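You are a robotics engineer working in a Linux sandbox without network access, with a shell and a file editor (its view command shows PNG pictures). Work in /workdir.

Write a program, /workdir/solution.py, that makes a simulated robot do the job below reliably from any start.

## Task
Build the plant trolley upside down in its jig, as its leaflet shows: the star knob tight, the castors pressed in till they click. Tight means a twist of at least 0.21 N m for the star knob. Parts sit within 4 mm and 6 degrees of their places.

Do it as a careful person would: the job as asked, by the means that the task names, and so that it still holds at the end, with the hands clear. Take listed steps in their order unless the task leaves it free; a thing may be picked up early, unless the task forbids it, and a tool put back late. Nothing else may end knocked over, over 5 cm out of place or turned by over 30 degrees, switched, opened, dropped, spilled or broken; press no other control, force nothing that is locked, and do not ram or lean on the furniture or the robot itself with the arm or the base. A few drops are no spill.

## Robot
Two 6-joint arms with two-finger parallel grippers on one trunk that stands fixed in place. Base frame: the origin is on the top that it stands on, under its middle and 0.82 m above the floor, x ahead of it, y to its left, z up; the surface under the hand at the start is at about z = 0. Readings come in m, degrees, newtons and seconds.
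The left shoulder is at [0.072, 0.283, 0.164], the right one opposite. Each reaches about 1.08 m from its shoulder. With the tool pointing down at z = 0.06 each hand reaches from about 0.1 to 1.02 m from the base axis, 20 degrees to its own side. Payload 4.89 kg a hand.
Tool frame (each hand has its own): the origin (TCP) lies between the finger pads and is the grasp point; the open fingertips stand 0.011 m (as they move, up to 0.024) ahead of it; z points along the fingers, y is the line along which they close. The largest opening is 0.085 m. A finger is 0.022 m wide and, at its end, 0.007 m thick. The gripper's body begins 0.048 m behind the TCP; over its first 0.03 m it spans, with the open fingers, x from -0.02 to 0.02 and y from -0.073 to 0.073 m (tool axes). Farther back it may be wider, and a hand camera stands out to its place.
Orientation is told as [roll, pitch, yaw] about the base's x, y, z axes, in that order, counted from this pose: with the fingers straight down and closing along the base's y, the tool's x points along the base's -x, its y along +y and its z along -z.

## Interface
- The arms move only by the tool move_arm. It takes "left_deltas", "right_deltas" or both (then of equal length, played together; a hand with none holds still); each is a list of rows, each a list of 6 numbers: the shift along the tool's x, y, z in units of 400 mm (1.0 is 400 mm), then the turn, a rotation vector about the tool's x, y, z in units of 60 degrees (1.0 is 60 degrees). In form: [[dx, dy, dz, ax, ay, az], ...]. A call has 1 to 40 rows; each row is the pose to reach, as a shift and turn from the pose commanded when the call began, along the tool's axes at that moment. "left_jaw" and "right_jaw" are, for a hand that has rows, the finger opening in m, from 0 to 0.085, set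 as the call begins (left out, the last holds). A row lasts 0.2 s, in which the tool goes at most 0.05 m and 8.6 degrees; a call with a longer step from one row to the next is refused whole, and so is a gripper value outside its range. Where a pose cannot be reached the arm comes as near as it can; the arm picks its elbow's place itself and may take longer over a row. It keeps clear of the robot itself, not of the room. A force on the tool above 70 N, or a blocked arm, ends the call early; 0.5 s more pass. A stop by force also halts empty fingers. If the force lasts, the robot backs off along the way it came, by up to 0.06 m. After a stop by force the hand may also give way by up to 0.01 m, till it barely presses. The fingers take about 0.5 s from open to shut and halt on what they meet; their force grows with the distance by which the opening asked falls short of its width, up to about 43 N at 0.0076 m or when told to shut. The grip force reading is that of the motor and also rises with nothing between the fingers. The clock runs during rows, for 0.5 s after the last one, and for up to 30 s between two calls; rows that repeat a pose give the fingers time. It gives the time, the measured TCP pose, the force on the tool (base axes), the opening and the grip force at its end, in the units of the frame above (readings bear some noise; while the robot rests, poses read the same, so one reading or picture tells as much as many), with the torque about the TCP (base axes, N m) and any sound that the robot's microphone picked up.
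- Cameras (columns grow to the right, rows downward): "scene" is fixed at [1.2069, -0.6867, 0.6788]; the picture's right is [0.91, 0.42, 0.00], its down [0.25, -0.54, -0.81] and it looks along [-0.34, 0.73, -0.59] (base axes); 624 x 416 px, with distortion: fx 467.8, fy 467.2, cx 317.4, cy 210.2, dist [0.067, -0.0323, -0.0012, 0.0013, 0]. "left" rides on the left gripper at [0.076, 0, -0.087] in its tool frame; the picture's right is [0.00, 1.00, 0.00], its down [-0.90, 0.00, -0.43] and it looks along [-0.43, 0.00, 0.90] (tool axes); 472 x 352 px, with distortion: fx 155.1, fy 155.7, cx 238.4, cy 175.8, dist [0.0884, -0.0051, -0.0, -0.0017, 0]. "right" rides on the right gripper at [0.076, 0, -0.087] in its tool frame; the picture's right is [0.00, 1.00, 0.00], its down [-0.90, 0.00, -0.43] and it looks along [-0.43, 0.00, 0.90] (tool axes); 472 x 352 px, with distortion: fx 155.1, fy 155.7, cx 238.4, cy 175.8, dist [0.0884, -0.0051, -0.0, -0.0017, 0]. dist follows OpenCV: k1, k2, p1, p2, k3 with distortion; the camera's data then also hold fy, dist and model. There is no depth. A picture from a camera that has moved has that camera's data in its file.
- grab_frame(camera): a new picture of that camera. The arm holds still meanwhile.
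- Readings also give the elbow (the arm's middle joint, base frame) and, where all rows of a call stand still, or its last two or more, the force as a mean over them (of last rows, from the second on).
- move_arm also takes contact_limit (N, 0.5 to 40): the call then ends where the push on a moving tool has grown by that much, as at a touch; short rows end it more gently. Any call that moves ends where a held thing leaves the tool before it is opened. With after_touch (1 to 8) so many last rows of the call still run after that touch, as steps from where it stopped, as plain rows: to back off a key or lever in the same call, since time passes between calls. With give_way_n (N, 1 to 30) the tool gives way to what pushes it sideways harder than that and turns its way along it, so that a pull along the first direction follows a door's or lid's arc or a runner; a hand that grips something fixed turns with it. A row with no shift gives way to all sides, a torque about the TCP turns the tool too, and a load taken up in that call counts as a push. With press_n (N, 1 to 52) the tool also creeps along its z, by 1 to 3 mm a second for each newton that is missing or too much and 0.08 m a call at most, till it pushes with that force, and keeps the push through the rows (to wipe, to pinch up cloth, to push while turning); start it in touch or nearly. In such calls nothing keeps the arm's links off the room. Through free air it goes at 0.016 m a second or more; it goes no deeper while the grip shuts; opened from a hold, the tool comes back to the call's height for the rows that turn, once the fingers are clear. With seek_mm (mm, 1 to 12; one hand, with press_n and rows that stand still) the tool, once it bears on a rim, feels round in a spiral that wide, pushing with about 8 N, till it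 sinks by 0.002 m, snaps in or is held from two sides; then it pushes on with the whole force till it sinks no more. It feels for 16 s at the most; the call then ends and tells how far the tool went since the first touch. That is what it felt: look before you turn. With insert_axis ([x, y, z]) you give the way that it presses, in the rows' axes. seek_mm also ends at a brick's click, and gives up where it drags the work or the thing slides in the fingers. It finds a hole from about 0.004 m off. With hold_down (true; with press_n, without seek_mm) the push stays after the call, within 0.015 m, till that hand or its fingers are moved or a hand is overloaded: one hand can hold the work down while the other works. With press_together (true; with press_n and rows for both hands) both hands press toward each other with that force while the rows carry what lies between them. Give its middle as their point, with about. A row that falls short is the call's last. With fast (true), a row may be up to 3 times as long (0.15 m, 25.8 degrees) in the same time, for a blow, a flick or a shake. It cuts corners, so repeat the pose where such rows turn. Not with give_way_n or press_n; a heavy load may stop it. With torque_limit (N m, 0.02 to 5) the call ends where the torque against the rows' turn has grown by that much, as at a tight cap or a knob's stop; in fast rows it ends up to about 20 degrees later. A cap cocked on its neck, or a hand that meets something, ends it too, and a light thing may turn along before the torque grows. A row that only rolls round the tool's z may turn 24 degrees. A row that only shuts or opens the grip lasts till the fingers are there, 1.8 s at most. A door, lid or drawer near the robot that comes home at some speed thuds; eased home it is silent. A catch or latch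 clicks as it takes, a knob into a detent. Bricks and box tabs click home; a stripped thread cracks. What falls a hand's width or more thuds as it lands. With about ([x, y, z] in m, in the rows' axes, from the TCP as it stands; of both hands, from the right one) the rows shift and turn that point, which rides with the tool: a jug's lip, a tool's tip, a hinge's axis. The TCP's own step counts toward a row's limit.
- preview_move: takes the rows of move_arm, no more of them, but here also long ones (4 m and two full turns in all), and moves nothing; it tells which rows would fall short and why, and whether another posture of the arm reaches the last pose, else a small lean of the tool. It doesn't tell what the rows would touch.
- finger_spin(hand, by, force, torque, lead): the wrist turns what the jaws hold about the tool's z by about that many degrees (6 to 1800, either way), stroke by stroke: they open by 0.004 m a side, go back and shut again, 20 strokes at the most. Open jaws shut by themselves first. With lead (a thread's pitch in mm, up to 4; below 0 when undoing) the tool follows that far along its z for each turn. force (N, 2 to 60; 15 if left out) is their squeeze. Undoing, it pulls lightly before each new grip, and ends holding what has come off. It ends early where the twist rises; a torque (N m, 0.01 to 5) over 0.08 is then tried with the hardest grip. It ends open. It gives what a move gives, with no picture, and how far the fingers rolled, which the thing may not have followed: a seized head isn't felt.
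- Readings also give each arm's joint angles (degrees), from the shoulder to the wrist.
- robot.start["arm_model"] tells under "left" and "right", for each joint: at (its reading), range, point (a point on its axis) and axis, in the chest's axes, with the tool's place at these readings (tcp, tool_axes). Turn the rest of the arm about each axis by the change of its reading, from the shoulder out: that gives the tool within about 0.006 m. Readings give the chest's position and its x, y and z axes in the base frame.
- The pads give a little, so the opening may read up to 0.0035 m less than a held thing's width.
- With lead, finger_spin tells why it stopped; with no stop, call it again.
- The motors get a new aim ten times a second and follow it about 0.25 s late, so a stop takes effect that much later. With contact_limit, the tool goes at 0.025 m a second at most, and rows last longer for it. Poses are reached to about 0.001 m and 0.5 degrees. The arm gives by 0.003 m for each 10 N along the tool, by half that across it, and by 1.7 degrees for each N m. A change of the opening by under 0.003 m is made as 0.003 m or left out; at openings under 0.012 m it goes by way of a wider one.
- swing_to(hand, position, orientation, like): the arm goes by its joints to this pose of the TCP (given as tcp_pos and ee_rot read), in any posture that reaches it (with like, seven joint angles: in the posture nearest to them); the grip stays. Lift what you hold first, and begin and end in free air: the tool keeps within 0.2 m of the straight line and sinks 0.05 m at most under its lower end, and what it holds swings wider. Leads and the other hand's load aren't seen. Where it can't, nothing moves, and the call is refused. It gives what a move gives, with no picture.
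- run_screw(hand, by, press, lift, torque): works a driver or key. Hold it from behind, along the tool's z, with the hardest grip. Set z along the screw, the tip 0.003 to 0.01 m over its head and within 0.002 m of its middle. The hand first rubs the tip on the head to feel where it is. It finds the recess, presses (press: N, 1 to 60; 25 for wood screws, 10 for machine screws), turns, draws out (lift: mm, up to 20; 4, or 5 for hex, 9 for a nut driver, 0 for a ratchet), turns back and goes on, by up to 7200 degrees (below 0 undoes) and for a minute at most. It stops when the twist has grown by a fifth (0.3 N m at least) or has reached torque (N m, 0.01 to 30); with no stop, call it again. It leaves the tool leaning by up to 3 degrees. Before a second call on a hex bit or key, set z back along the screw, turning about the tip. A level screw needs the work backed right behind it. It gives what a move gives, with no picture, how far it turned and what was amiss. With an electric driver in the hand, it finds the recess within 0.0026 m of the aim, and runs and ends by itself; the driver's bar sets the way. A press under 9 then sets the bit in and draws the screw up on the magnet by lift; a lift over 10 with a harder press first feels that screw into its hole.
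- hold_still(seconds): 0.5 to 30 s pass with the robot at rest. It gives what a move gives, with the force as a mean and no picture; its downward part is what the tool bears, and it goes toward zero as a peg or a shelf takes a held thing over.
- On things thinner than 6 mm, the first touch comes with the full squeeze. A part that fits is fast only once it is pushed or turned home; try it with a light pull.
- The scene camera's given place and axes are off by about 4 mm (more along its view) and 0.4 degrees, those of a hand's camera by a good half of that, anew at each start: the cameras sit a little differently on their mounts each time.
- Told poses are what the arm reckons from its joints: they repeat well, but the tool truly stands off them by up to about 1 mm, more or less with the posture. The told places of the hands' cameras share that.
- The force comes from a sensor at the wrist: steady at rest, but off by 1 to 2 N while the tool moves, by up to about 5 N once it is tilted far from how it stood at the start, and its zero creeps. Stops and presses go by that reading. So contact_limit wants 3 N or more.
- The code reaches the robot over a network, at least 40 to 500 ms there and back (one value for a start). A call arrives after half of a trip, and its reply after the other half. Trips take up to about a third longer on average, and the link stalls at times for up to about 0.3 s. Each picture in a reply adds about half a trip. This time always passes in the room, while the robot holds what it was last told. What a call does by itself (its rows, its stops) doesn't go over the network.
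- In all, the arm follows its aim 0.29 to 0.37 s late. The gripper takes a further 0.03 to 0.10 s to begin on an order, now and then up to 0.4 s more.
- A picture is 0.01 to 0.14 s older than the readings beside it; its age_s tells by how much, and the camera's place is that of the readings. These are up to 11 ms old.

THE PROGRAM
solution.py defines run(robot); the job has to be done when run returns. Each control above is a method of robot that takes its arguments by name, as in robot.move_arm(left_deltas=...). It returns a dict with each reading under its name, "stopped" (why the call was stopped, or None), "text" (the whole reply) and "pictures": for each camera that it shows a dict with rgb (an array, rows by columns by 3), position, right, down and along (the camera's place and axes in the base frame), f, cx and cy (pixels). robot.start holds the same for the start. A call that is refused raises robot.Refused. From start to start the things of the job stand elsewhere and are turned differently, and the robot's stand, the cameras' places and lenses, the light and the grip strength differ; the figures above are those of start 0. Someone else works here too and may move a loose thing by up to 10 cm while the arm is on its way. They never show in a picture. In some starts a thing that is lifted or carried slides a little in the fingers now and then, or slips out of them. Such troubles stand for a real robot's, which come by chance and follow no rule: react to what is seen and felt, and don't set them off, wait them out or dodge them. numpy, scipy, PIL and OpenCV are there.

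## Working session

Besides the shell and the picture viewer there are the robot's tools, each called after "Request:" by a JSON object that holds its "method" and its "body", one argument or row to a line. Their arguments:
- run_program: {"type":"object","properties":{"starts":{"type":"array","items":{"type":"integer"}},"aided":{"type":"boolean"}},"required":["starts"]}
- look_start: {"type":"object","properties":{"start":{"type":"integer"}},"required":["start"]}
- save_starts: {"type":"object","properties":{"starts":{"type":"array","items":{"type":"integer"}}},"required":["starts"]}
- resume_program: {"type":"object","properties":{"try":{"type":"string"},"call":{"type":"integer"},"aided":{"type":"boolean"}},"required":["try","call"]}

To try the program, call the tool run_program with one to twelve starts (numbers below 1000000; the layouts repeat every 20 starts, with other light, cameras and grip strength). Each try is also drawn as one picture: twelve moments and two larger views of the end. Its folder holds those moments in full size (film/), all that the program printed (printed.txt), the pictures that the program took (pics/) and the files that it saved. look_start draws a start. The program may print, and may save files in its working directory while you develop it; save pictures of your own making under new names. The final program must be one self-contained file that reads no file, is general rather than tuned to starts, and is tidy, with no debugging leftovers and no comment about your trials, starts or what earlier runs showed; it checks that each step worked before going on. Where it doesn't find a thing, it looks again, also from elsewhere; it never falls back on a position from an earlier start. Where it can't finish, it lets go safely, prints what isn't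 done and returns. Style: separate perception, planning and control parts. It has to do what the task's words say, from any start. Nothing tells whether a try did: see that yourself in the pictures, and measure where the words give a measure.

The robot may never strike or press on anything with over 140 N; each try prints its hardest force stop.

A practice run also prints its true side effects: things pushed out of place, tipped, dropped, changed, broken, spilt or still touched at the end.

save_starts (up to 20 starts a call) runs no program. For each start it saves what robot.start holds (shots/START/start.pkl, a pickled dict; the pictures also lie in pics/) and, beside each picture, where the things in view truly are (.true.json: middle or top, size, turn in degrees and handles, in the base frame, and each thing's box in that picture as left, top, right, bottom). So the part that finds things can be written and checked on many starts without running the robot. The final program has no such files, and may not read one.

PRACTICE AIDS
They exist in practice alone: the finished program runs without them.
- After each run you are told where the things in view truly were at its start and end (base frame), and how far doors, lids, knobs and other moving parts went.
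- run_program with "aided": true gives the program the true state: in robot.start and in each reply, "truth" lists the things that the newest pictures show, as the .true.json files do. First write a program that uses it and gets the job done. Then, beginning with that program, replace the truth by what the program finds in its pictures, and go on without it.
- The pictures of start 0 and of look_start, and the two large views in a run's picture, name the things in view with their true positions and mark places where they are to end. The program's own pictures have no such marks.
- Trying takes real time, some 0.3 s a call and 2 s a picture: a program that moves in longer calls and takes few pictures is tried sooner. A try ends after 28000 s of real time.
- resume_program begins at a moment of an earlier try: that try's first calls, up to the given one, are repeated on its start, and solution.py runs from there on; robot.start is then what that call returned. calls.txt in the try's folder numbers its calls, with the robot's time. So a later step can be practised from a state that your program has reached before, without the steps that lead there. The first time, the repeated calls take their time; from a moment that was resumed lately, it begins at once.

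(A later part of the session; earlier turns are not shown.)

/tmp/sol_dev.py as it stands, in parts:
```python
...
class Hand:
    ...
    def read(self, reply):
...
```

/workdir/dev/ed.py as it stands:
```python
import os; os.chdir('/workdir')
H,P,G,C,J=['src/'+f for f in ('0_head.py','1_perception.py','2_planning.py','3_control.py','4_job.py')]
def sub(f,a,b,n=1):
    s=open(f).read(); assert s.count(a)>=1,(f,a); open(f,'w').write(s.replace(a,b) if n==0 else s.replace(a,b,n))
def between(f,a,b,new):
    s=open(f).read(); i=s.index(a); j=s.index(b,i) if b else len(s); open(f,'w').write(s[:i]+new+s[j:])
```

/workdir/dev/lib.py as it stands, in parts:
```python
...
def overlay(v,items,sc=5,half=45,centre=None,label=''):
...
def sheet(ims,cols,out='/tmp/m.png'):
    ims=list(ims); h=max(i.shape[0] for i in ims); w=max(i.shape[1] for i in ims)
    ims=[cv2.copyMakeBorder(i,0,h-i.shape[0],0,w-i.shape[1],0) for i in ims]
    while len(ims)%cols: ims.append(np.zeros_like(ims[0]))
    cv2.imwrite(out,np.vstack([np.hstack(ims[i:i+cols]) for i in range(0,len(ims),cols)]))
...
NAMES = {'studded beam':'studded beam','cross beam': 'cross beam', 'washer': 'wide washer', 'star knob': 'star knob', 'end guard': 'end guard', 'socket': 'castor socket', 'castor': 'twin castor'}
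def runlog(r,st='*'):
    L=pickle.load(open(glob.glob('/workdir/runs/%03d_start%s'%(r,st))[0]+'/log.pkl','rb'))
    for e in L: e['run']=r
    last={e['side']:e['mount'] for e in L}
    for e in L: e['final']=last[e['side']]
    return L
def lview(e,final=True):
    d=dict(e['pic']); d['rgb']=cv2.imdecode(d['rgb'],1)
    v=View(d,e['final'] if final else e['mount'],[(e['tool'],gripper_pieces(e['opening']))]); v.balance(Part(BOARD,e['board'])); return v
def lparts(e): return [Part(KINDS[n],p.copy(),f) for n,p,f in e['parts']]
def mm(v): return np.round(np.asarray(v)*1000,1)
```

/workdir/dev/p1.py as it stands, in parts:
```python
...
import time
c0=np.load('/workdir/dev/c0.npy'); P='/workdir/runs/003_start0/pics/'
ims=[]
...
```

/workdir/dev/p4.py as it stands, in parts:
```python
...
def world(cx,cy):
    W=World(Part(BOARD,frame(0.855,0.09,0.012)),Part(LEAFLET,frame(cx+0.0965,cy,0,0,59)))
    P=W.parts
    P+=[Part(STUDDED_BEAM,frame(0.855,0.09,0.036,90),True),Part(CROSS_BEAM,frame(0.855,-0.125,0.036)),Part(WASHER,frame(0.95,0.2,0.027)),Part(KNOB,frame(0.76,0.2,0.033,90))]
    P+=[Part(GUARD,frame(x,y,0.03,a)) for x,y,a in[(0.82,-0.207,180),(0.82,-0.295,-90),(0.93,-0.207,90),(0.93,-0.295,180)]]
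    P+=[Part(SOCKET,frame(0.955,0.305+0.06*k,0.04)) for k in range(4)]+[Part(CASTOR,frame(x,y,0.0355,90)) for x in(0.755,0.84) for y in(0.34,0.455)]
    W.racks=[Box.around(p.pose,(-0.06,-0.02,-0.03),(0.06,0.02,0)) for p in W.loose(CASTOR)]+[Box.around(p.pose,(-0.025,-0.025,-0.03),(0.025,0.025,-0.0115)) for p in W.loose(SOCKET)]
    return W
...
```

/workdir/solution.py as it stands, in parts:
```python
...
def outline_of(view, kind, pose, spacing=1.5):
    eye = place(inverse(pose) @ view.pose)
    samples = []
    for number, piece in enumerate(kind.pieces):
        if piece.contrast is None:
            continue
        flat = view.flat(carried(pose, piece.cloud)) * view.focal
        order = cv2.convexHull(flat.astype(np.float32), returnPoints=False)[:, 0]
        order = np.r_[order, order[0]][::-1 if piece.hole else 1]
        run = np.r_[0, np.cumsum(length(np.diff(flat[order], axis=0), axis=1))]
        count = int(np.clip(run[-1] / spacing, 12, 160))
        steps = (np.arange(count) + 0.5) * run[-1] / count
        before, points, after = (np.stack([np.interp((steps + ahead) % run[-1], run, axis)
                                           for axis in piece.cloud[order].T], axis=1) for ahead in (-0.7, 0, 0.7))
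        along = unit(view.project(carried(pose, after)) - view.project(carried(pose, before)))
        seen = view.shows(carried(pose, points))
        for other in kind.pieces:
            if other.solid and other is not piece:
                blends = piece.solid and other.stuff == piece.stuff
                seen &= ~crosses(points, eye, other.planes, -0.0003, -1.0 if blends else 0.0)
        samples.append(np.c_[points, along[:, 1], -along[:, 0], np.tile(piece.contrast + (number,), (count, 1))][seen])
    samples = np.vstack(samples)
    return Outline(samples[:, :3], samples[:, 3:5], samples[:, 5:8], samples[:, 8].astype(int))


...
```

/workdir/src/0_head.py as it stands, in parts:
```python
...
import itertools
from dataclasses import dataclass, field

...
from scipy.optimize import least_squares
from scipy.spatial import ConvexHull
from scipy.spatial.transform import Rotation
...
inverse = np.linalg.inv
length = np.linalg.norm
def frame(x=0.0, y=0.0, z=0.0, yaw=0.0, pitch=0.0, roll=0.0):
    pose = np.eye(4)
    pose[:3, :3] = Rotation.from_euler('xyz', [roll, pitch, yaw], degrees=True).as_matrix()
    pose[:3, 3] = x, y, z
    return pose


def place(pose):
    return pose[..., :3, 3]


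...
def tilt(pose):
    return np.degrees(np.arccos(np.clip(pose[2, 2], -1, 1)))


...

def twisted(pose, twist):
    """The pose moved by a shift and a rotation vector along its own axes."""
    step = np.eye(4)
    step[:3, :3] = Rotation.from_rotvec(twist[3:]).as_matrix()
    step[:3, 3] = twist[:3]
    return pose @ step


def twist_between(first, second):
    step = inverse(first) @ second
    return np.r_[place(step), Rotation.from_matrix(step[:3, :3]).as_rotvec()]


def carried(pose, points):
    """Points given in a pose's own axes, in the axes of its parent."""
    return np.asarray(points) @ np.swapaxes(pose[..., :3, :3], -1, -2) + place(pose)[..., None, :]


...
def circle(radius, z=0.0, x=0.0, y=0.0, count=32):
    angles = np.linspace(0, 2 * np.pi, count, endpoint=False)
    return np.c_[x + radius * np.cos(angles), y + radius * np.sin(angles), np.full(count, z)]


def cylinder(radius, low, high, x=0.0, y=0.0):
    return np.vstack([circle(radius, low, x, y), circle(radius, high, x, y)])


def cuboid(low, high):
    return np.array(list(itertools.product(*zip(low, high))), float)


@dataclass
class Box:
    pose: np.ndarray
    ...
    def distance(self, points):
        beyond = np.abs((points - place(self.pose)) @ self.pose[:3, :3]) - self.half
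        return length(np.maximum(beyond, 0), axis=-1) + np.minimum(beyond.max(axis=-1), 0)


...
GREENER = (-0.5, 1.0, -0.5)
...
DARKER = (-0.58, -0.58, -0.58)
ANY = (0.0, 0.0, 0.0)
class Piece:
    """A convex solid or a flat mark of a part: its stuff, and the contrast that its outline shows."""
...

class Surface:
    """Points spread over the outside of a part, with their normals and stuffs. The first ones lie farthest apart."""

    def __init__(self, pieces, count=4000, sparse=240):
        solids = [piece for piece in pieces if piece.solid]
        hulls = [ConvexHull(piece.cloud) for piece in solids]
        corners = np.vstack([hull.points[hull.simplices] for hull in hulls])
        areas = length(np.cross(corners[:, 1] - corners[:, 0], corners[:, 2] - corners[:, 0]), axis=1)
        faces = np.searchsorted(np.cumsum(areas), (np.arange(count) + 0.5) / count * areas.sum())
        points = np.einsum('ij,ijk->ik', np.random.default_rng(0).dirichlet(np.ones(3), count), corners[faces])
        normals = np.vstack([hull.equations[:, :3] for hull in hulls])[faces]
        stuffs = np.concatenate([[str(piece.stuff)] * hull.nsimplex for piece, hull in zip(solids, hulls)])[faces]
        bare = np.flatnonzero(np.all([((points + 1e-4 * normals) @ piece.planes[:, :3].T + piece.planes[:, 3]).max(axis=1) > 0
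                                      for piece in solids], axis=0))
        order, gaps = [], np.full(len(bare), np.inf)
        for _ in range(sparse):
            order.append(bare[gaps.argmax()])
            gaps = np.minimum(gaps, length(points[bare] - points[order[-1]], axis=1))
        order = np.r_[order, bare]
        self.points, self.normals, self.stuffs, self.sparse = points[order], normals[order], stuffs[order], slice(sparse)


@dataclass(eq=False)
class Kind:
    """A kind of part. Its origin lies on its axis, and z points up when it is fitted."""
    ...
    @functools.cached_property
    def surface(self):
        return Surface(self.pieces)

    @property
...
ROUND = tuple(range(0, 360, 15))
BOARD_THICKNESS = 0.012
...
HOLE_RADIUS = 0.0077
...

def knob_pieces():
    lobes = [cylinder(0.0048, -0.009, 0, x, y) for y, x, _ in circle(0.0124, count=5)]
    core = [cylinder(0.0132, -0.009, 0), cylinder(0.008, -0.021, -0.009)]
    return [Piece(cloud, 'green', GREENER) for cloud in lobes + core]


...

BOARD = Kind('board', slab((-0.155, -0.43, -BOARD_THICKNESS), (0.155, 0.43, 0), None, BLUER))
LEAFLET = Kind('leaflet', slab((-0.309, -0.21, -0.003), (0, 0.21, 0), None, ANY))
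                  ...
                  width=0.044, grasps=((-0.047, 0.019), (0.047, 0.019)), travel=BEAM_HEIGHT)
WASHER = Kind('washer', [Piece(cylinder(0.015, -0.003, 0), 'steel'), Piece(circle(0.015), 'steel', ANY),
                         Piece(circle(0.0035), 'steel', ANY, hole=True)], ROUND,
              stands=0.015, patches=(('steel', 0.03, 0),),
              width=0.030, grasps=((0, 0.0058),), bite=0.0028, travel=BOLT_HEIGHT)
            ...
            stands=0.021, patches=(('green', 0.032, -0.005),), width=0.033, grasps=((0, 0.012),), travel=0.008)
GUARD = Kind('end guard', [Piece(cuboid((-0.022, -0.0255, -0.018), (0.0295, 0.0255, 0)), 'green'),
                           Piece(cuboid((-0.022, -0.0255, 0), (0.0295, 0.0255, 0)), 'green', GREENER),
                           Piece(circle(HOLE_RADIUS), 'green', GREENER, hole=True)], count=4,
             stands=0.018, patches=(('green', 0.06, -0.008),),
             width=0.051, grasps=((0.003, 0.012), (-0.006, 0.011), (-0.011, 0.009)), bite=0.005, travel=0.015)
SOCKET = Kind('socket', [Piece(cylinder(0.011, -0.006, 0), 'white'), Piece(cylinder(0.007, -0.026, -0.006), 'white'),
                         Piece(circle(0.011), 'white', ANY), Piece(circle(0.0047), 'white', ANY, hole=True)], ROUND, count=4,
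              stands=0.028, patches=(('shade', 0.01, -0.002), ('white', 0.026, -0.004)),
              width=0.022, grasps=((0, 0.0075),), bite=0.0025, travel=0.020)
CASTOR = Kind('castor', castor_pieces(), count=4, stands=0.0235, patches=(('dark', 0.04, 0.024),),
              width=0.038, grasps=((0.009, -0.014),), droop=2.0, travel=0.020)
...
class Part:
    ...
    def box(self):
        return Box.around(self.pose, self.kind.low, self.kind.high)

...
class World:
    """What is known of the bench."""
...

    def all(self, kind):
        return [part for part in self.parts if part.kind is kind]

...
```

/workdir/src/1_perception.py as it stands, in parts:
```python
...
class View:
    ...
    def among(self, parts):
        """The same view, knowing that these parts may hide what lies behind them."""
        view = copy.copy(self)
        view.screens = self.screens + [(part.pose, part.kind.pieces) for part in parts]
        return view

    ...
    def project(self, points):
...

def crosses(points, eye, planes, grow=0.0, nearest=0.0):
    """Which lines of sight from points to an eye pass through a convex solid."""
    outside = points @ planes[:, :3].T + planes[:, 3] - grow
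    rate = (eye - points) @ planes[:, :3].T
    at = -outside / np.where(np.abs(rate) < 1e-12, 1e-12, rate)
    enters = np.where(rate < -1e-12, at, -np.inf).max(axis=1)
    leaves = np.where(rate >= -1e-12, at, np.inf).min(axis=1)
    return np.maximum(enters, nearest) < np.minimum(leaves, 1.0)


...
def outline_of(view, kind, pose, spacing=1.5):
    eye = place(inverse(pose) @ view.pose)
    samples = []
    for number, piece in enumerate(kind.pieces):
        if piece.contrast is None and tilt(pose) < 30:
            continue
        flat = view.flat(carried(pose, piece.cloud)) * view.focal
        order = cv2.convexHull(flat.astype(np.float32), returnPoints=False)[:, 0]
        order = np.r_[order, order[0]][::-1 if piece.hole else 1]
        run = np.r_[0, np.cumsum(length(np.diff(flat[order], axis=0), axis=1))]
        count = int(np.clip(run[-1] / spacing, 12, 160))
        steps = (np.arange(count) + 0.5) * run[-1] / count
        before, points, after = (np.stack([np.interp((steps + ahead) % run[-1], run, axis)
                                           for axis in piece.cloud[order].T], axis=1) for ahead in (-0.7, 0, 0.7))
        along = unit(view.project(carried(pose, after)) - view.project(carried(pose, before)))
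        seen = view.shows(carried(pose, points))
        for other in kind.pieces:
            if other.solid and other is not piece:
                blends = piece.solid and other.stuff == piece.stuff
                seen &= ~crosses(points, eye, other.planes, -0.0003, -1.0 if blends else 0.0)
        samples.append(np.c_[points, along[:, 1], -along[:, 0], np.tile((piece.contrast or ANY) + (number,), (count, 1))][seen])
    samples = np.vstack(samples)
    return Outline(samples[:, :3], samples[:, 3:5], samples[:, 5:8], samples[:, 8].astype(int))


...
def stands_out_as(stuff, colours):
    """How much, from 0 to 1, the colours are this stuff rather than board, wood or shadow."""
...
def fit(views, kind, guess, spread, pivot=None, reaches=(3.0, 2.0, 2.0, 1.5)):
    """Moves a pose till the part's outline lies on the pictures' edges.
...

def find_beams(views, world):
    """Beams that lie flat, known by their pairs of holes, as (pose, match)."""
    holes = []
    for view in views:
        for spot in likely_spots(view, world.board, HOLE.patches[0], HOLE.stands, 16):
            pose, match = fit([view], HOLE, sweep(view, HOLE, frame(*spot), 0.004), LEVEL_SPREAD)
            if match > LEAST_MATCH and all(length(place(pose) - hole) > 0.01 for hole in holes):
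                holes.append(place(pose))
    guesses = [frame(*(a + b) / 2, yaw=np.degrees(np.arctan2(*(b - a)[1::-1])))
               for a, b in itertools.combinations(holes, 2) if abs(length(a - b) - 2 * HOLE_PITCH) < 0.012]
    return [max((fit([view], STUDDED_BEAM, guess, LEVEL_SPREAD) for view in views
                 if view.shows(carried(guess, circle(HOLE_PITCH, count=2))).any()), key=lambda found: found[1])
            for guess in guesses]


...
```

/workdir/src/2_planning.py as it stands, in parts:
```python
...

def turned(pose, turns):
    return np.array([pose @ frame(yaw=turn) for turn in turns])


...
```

View /tmp/m.png

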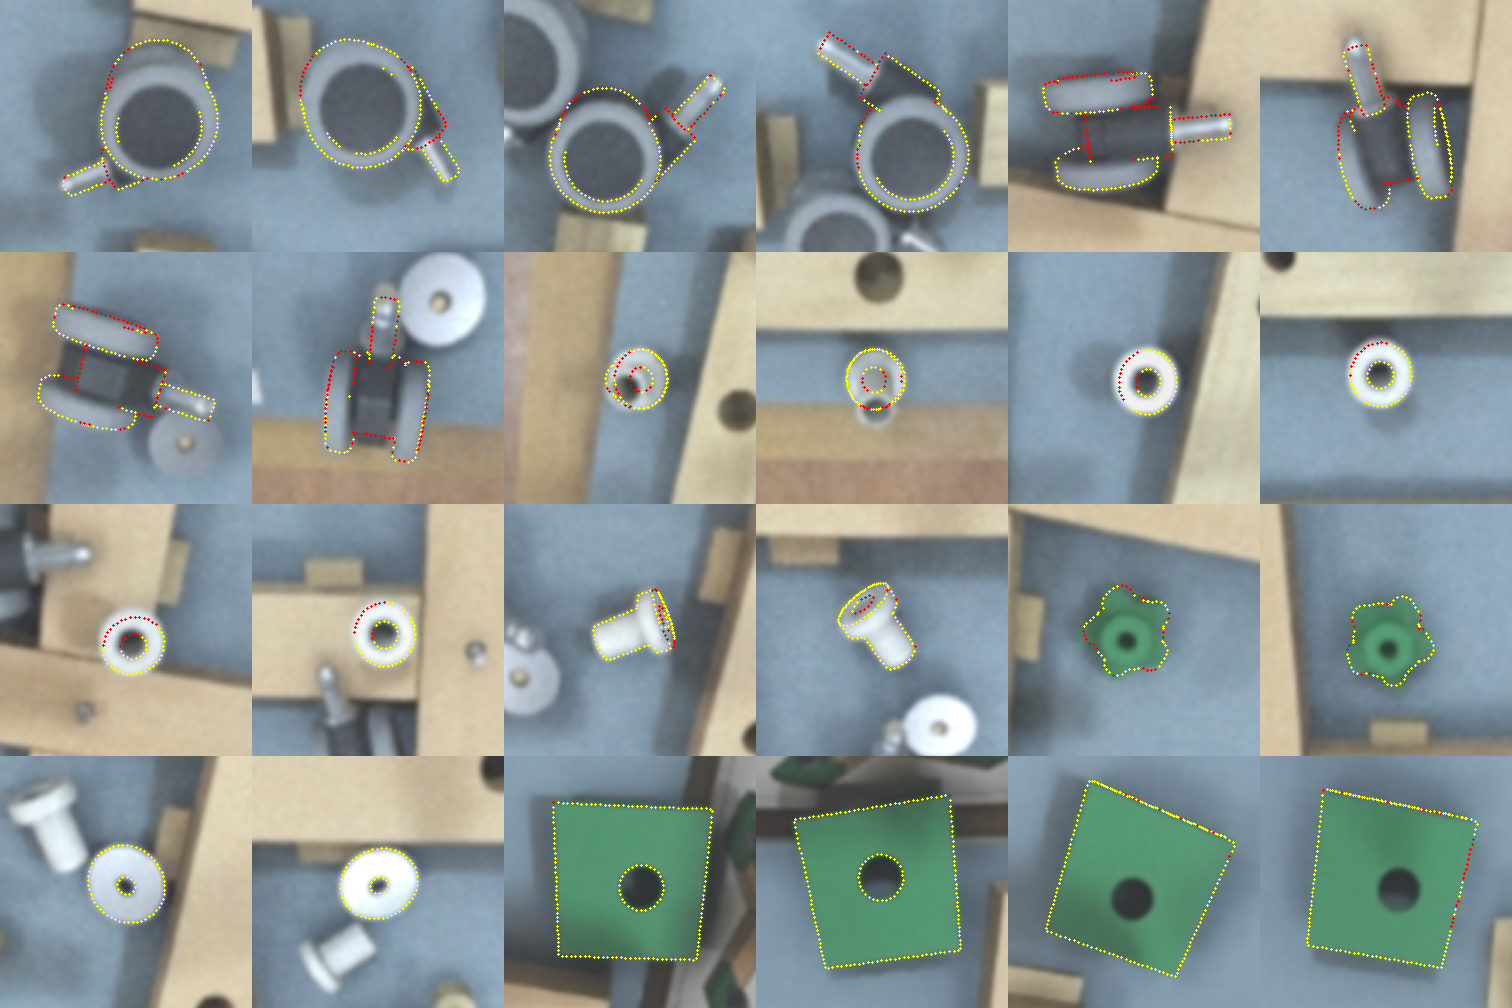

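```bash
cd /workdir; python3 - <<'E'
import sys; sys.path.insert(0,'/workdir/dev')
from ed import *
# move crosses to geometry
s=open(P).read(); i=s.index('def crosses('); j=s.index('@dataclass\nclass Outline'); cr=s[i:j]; open(P,'w').write(s[:i]+s[j:])
sub(H,'@dataclass\nclass Box:',cr+'''def all_round(count):
    """Directions spread evenly over a sphere."""
    z, angles = np.linspace(-1, 1, count), np.arange(count) * np.pi * (3 - np.sqrt(5))
    return np.c_[np.sqrt(1 - z * z) * np.cos(angles), np.sqrt(1 - z * z) * np.sin(angles), z]


@dataclass
class Box:''')
between(H,'class Surface:','@dataclass(eq=False)\nclass Kind:','''def surface_points(pieces, count=4000):
    """Points spread over the outside of a part's solids, with their normals and the stuff at each."""
    solids = [piece for piece in pieces if piece.solid]
    hulls = [ConvexHull(piece.cloud) for piece in solids]
    corners = np.vstack([hull.points[hull.simplices] for hull in hulls])
    areas = length(np.cross(corners[:, 1] - corners[:, 0], corners[:, 2] - corners[:, 0]), axis=1)
    faces = np.searchsorted(np.cumsum(areas), (np.arange(count) + 0.5) / count * areas.sum())
    points = np.einsum('ij,ijk->ik', np.random.default_rng(0).dirichlet(np.ones(3), count), corners[faces])
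    normals = np.vstack([hull.equations[:, :3] for hull in hulls])[faces]
    stuffs = np.concatenate([[piece.stuff] * hull.nsimplex for piece, hull in zip(solids, hulls)])[faces]
    bare = np.all([((points + 1e-4 * normals) @ piece.planes[:, :3].T + piece.planes[:, 3]).max(axis=1) > 0
                   for piece in solids], axis=0)
    return points[bare], normals[bare], stuffs[bare]


class Appearance:
    """A few points of a part's surface, and how much area each of them shows to an eye in any direction."""

    DIRECTIONS = all_round(400)

    def __init__(self, pieces, count=260):
        points, normals, stuffs = surface_points(pieces)
        chosen, gaps = [], np.full(len(points), np.inf)
        for _ in range(count):
            chosen.append(gaps.argmax())
            gaps = np.minimum(gaps, length(points - points[chosen[-1]], axis=1))
        shares = np.bincount(KDTree(points[chosen]).query(points)[1], minlength=count) / len(points)
        self.points, self.stuffs, normals = points[chosen], stuffs[chosen], normals[chosen]
        self.areas = 4 * shares * np.maximum(self.DIRECTIONS @ normals.T, 0)
        for piece in pieces:
            if piece.solid:
                self.areas *= [~crosses(self.points + 0.0005 * normals, eye, piece.planes) for eye in self.DIRECTIONS]
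            elif piece.hole:
                away = self.points - piece.cloud.mean(axis=0)
                self.areas[:, (length(away, axis=1) < np.ptp(piece.cloud[:, 0]) / 2) & (np.abs(away[:, 2]) < 1e-4)] *= -1


''')
sub(H,'''    def surface(self):
        return Surface(self.pieces)
''','''    def appearance(self):
        return Appearance(self.pieces)

    @functools.cached_property
    def whole(self):
        """The same kind, known by all its edges and not just those that show best when it is upright."""
        return replace(self, pieces=[Piece(piece.cloud, piece.stuff, piece.contrast or ANY, piece.hole) for piece in self.pieces])
''')
sub(H,'import dataclass, field','import dataclass, field, replace')
sub(H,'import ConvexHull','import ConvexHull, KDTree')
sub(P,"if piece.contrast is None and tilt(pose) < 30:","if piece.contrast is None:")
sub(P,"np.tile((piece.contrast or ANY) + (number,), (count, 1))","np.tile(piece.contrast + (number,), (count, 1))")
between(H,'def knob_pieces():','BOARD = Kind','''def washer_pieces():
    hole = [Piece(circle(0.0035, z), 'steel', ANY, hole=True) for z in (0, -0.003)]
    return hole + [Piece(cylinder(0.015, -0.003, 0), 'steel'), Piece(circle(0.015), 'steel', ANY)]


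def knob_pieces():
    lobes = [cylinder(0.0048, -0.009, 0, x, y) for y, x, _ in circle(0.0124, count=5)]
    core = [cylinder(0.0132, -0.009, 0), cylinder(0.008, -0.021, -0.009)]
    return [Piece(cloud, 'green', GREENER) for cloud in lobes + core] + [Piece(circle(0.003, -0.021), 'green', GREENER, hole=True)]


def guard_pieces():
    top = cuboid((-0.022, -0.0255, -0.003), (0.0295, 0.0255, 0))
    sides = [cuboid((-0.022, 0.0225, -0.018), (0.0295, 0.0255, -0.003)) * (1, side, 1) for side in (1, -1)]
    end = cuboid((0.0255, -0.0225, -0.018), (0.0295, 0.0225, -0.003))
    return ([Piece(cloud, 'green') for cloud in [top, end] + sides] + [Piece(top[top[:, 2] == 0], 'green', GREENER)]
            + [Piece(circle(HOLE_RADIUS, z), 'green', GREENER, hole=True) for z in (0, -0.003)])


def socket_pieces():
    bore = [Piece(circle(0.0047, z), 'white', ANY, hole=True) for z in (0, -0.026)]
    return bore + [Piece(cylinder(0.011, -0.006, 0), 'white'), Piece(cylinder(0.007, -0.026, -0.006), 'white'),
                   Piece(circle(0.011), 'white', ANY)]


def castor_pieces():
    tyre = np.vstack([cylinder(0.020, 0.0105, 0.0168), cylinder(0.0185, 0.009, 0.0183)])
    pieces = [Piece(cylinder(0.0088, 0, 0.024), 'dark', DARKER), Piece(cylinder(0.004, -0.020, 0), 'steel'),
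              Piece(cuboid((0, -0.01, 0.014), (0.0295, 0.01, 0.030)), 'dark', DARKER)]
    for side in (frame(x=0.015, z=0.0263, roll=roll) for roll in (90, -90)):
        pieces += [Piece(carried(side, tyre), 'tyre', ANY), Piece(carried(side, cylinder(0.0145, 0.018, 0.019)), 'dark'),
                   Piece(carried(side, circle(0.0145, 0.019)), 'dark', DARKER)]
    return pieces


''')
between(H,"WASHER = Kind(","              stands=0.015","WASHER = Kind('washer', washer_pieces(), ROUND,\n")
between(H,"GUARD = Kind(","             stands=0.018","GUARD = Kind('end guard', guard_pieces(), count=4,\n")
between(H,"SOCKET = Kind(","              stands=0.028","SOCKET = Kind('socket', socket_pieces(), ROUND, count=4,\n")
sub(P,'''                seen &= ~crosses(points, eye, other.planes, -0.0003, -1.0 if blends else 0.0)''','''                seen &= ~crosses(points, eye, other.planes, -0.0003, -1.0 if blends else 0.0)''')
sub(P,'''def find_beams(''','''def stuff_maps(view, kind):
    """For each stuff of a kind: how much each pixel speaks for it (1) or against it (-1)."""
    taken = np.ones(view.rgb.shape[:2], np.uint8)
    taken[1:-1, 1:-1] = 0
    for pose, pieces in view.screens:
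        for piece in pieces:
            if piece.solid and piece.stuff != 'wood':
                cv2.fillConvexPoly(taken, cv2.convexHull(view.project(carried(pose, piece.cloud)).round().astype(np.int32)), 1)
    maps = {stuff: np.where(taken, 0.0, 2 * stands_out_as(stuff, view.rgb) - 1) for stuff in set(kind.appearance.stuffs)}
    return {stuff: cv2.GaussianBlur(image.astype(np.float32), (0, 0), 1.0) for stuff, image in maps.items()}


def coverage(views, maps, kind, poses):
    """For each pose, how well the part's silhouettes would cover its colours in the pictures."""
    look, total = kind.appearance, 0.0
    points = carried(poses, look.points)
    for view, images in zip(views, maps):
        to_eye = np.einsum('ij,ijk->ik', place(view.pose) - points.mean(axis=1), poses[:, :3, :3])
        areas = look.areas[(to_eye @ look.DIRECTIONS.T).argmax(axis=1)]
        pixels = view.project(points).astype(np.float32)
        for stuff, image in images.items():
            own = look.stuffs == stuff
            total += (cv2.remap(image, pixels[:, own].copy(), None, cv2.INTER_LINEAR) * areas[:, own]).sum(axis=1)
    return total / len(views)


def climb(score, pivot, spread, count):
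    """Scatters poses round a pivot and lets each climb a score; the weaker ones drop out. Returns the rest, best first."""
    random = np.random.default_rng(0)
    spread = np.r_[spread[:3], np.radians(spread[3:])]
    poses = twisted(pivot, random.normal(size=(count, 6)) * spread)
    scores = score(poses)
    for step in range(48):
        stride = np.minimum(spread, [0.005] * 3 + [0.3 * (step % 2)] * 3) * 0.95 ** step
        tried = twisted(poses, random.normal(size=(len(poses), 6)) * stride)
        gains = score(tried) - scores
        poses[gains > 0], scores = tried[gains > 0], scores + np.maximum(gains, 0)
        if step % 8 == 7:
            best = np.argsort(-scores)[:int(0.65 * len(scores))]
            poses, scores = poses[best], scores[best]
    return poses


def distinct(poses, kind, most):
    """The first poses that are clearly turned against each other."""
    kept = []
    for pose in poses:
        alike = turned(pose, kind.turns)[:, :3, :3]
        if len(kept) < most and all(np.einsum('ijk,jk->i', alike, other[:3, :3]).max() < 2.9 for other in kept):
            kept.append(pose)
    return kept


def find_tumbled(views, kind, point, world):
    """The part that lies near a point, any way up, as (pose, match)."""
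    maps = [stuff_maps(view, kind) for view in views]
    centred = frame(*-kind.middle)

    def likelihood(poses):
        return coverage(views, maps, kind, poses) - np.maximum(world.sunk(carried(poses, kind.appearance.points[:40])) - 0.002, 0) / 0.02

    swarm = climb(lambda poses: likelihood(poses @ centred), frame(*point), (0.008, 0.008, 0.008, 170, 170, 170), 1500)
    found = [fit(views, kind.whole, pose, (0.004, 0.004, 0.004, 10, 10, 10), pose @ inverse(centred), (4.0, 3.0, 2.0, 2.0, 1.5))
             for pose in distinct(swarm @ centred, kind, 16)]
    DEBUG[:] = sorted([(item[1], likelihood(item[0][None])[0], item[0]) for item in found], key=lambda r: -r[0] - r[1])
    return max(found, key=lambda item: item[1] + likelihood(item[0][None])[0])


DEBUG = []


def find_beams(''')
between(H,'def twisted(','def twist_between','''def twisted(pose, twist):
    """The pose moved by a shift and a rotation vector along its own axes; for many twists, many poses."""
    twist = np.asarray(twist, float)
    step = np.tile(np.eye(4), twist.shape[:-1] + (1, 1))
    step[..., :3, :3] = Rotation.from_rotvec(twist[..., 3:]).as_matrix()
    step[..., :3, 3] = twist[..., :3]
    return pose @ step


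def turned(pose, turns):
    return pose @ np.array([frame(yaw=turn) for turn in turns])


''')
between(G,'def turned(','@dataclass\nclass Transfer','')
sub(H,'''    def all(self, kind):''','''    def ground(self, points):
        """The height of the board or the table under these points."""
        local = carried(inverse(self.board.pose), points)
        return self.floor - BOARD_THICKNESS * (np.abs(local[..., :2]) > BOARD.high[:2]).any(axis=-1)

    def sunk(self, clouds):
        """How deep each cloud of points reaches into the board or the table."""
        return (self.ground(clouds) - clouds[..., 2]).max(axis=-1)

    def all(self, kind):''')
E
cat > dev/r4.py <<'E'
from lib import *
import time
L=runlog(int(sys.argv[1])); cl=[e for e in L if e['tag']=='closeup']; ims=[]; mode=sys.argv[2]
groups=[]
for e in cl:
    if not groups or groups[-1][0]['part']!=e['part']: groups.append([])
    groups[-1].append(e)
for i in (map(int,sys.argv[3:]) if sys.argv[3:] else range(len(groups))):
    es=groups[i]; j=[k for k,e in enumerate(L) if e is es[0]][0]
    P=lparts(es[0]); p=P[es[0]['part']]; dropped={g[0]['part'] for g in groups[:i+1]}
    others=[o for k,o in enumerate(P) if k not in dropped and o.box.distance(place(p.pose))<0.1]
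    W=World(Part(BOARD,es[0]['board']),Part(LEAFLET,es[0]['leaflet']),others)
    c=place(p.box.pose); t=min([t for t in es[-1]['truth'] if t['name']==NAMES[p.kind.name]],key=lambda t:length(np.array(t['centre'])-c))
    if mode=='far': es=L[j-2:j]
    if mode=='all': es=es+L[j-2:j]
    views=[lview(e).among(others) for e in es]
    t0=time.time(); q,m=find_tumbled(views,p.kind,c+(0.005,-0.005,0.005),W)
    print(i,p.kind.name,'true tilt',t['tilt'],'%.1f s'%(time.time()-t0),len(views))
    for m,s2,q in DEBUG[:3]: print('    m %.2f cover %.2f tilt %.0f'%(m,s2,tilt(q)),mm(np.array(t['centre'])-carried(q,[p.kind.middle])[0]),'bottom',mm(Part(p.kind,q).bottom))
    ims+=[overlay(v,[(p.kind.whole,DEBUG[0][2])],3,42) for v in views[:2]]
sheet(ims,6)
E
cd dev; python3 r4.py 15 all
```

```text
0 castor true tilt 85 9.3 s 5
    m 0.76 cover 0.05 tilt 82 [ 0.8 -0.6  1.4] bottom 10.0
    m 0.48 cover 0.05 tilt 88 [-0.  11.5 -1.4] bottom 10.9
    m 0.29 cover 0.13 tilt 49 [-2.7 -3.6 -5. ] bottom 8.7
1 castor true tilt 90 10.1 s 5
    m 0.35 cover 0.25 tilt 61 [-26.3 -13.3   2.1] bottom 9.5
    m 0.34 cover 0.25 tilt 57 [-16.4 -17.1  -2.4] bottom 5.0
    m 0.35 cover 0.23 tilt 57 [-23.5 -10.   -2.9] bottom 8.9
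2 castor true tilt 83 7.6 s 5
    m 0.52 cover 0.40 tilt 97 [ 0.6 -2.3 -2.2] bottom 10.5
    m 0.51 cover 0.37 tilt 126 [-3.  -3.1 -7.6] bottom 10.0
    m 0.48 cover 0.37 tilt 177 [ -9.5  -4.9 -11.6] bottom 10.2
3 castor true tilt 118 7.4 s 5
    m 0.61 cover 0.28 tilt 121 [ 0.2 -2.6  1. ] bottom 9.4
    m 0.62 cover 0.25 tilt 139 [-1.9 -2.  -2.6] bottom 9.5
    m 0.57 cover 0.30 tilt 75 [ 1.1 -2.6  7.7] bottom 9.5
4 socket true tilt 180 4.8 s 5
    m 0.93 cover 0.38 tilt 178 [-0.  -1.7  1.8] bottom 9.8
    m 0.63 cover 0.14 tilt 161 [-2.4 -2.1  1. ] bottom 8.1
    m 0.60 cover 0.08 tilt 13 [2.4 0.4 4.2] bottom 6.5
5 socket true tilt 0 5.8 s 5
    m 0.94 cover 0.54 tilt 8 [ 2.9 -2.5  0.6] bottom 10.5
    m 0.94 cover 0.53 tilt 6 [ 1.  -3.4  0.8] bottom 10.6
    m 0.94 cover 0.53 tilt 6 [ 2.2 -3.2  0.7] bottom 10.7
6 socket true tilt 0 5.6 s 5
    m 0.97 cover 0.54 tilt 2 [ 1.  -1.4  1.4] bottom 34.4
    m 0.94 cover 0.56 tilt 10 [-0.7 -1.2  1.1] bottom 33.9
    m 0.93 cover 0.56 tilt 14 [-0.4  0.2  0.6] bottom 34.1
7 socket true tilt 77 4.5 s 5
    m 0.92 cover 0.64 tilt 80 [ 0.9 -1.7  1.4] bottom 10.0
    m 0.91 cover 0.64 tilt 79 [ 0.9 -1.7  1.3] bottom 10.2
    m 0.91 cover 0.63 tilt 81 [ 0.9 -1.8  1.5] bottom 9.7
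8 star knob true tilt 180 6.1 s 5
    m 0.91 cover 0.92 tilt 179 [ 1.9 -1.1  0.7] bottom 11.5
    m 0.91 cover 0.90 tilt 178 [ 1.1 -3.   0.8] bottom 11.2
    m 0.90 cover 0.90 tilt 178 [ 1.7 -0.9  0.5] bottom 11.5
9 washer true tilt 20 4.3 s 5
    m 0.99 cover 1.35 tilt 17 [ 0.7 -1.8  2.3] bottom 9.9
    m 1.00 cover 1.35 tilt 18 [ 0.7 -1.8  2.2] bottom 9.8
    m 1.00 cover 1.33 tilt 19 [ 0.7 -1.8  2. ] bottom 9.8
10 end guard true tilt 0 5.9 s 5
    m 0.87 cover 0.91 tilt 1 [2.  0.6 0.1] bottom 11.3
    m 0.87 cover 0.91 tilt 1 [2.  0.6 0.1] bottom 11.5
    m 0.86 cover 0.91 tilt 1 [2.  0.6 0.1] bottom 11.5
11 end guard true tilt 0 5.4 s 5
    m 0.98 cover 0.92 tilt 1 [ 1.4  0.7 -0.2] bottom 11.5
    m 0.82 cover 0.87 tilt 1 [1.4 0.6 0.4] bottom 10.8
    m 0.82 cover 0.87 tilt 1 [1.4 0.6 0.4] bottom 11.1
```

View /tmp/m.png

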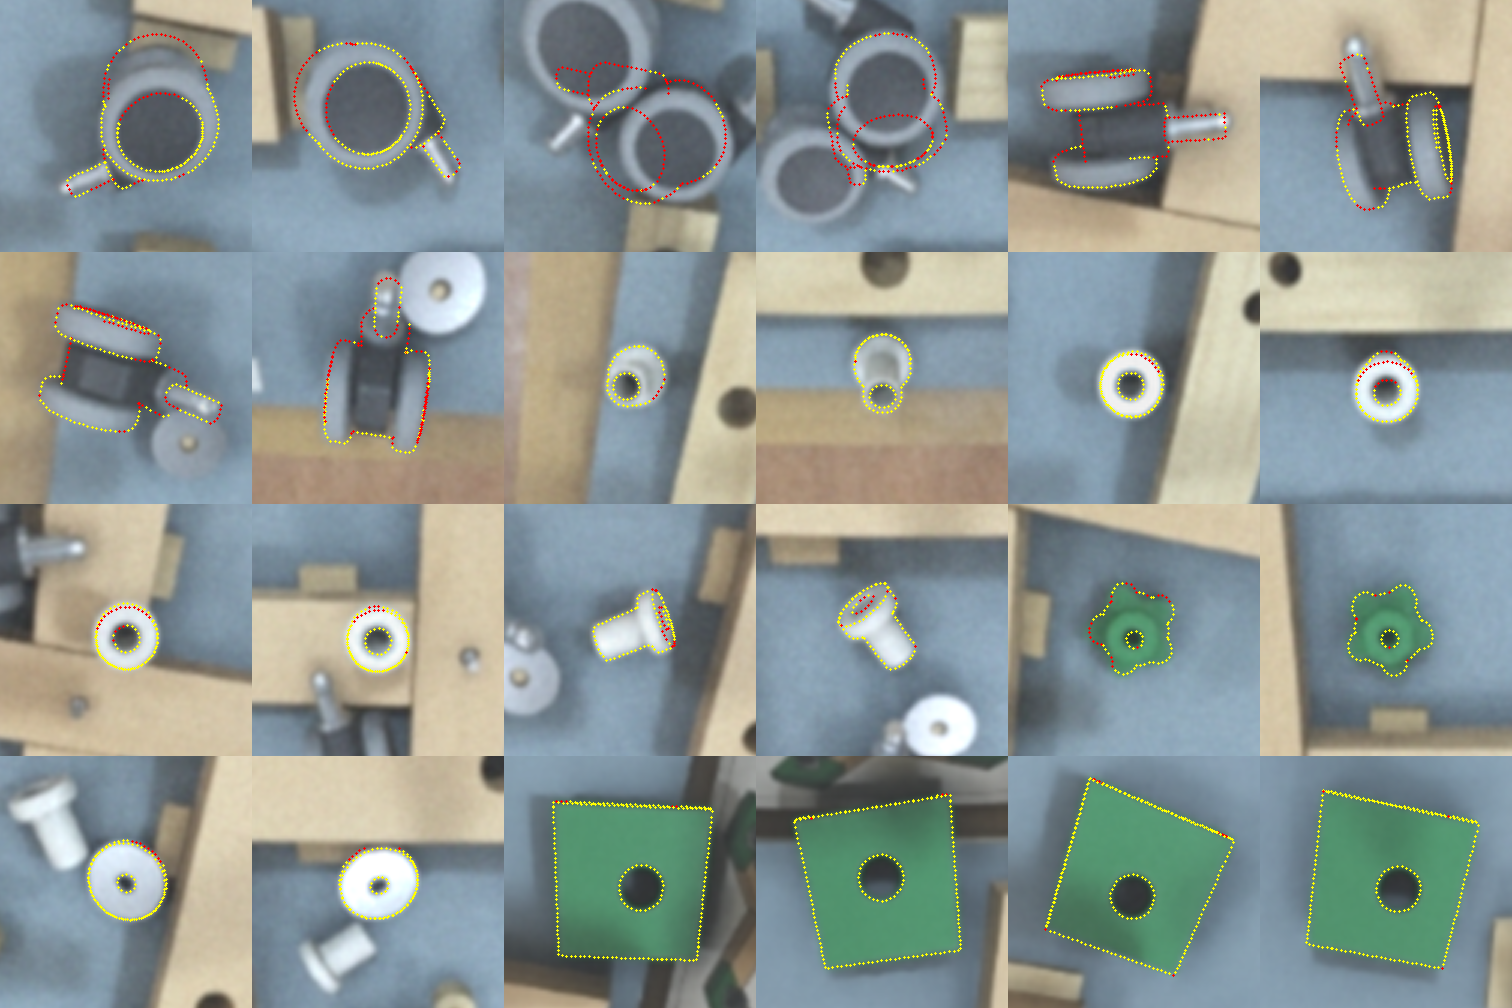

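```bash
cd /workdir/dev; cat > r5.py <<'E'
from lib import *
L={e['n']:e for e in runlog(15)}
ims=[]
for n in (74,94,116,140):
    e=L[n]; v=lview(e); p=lparts(e)[e['part']]; c=v.project(place(p.box.pose)[None])[0].round().astype(int)
    ims.append(overlay(v,[],3,55,centre=c,label='%d'%e['n']))
    for k,m in sorted(stuff_maps(v,CASTOR).items()):
        w=copy.copy(v); w.rgb=np.dstack([m*127+127]*3); ims.append(overlay(w,[],3,55,centre=c,label=k))
sheet(ims,4)
E
python3 r5.py
```

```text
(no output)
```

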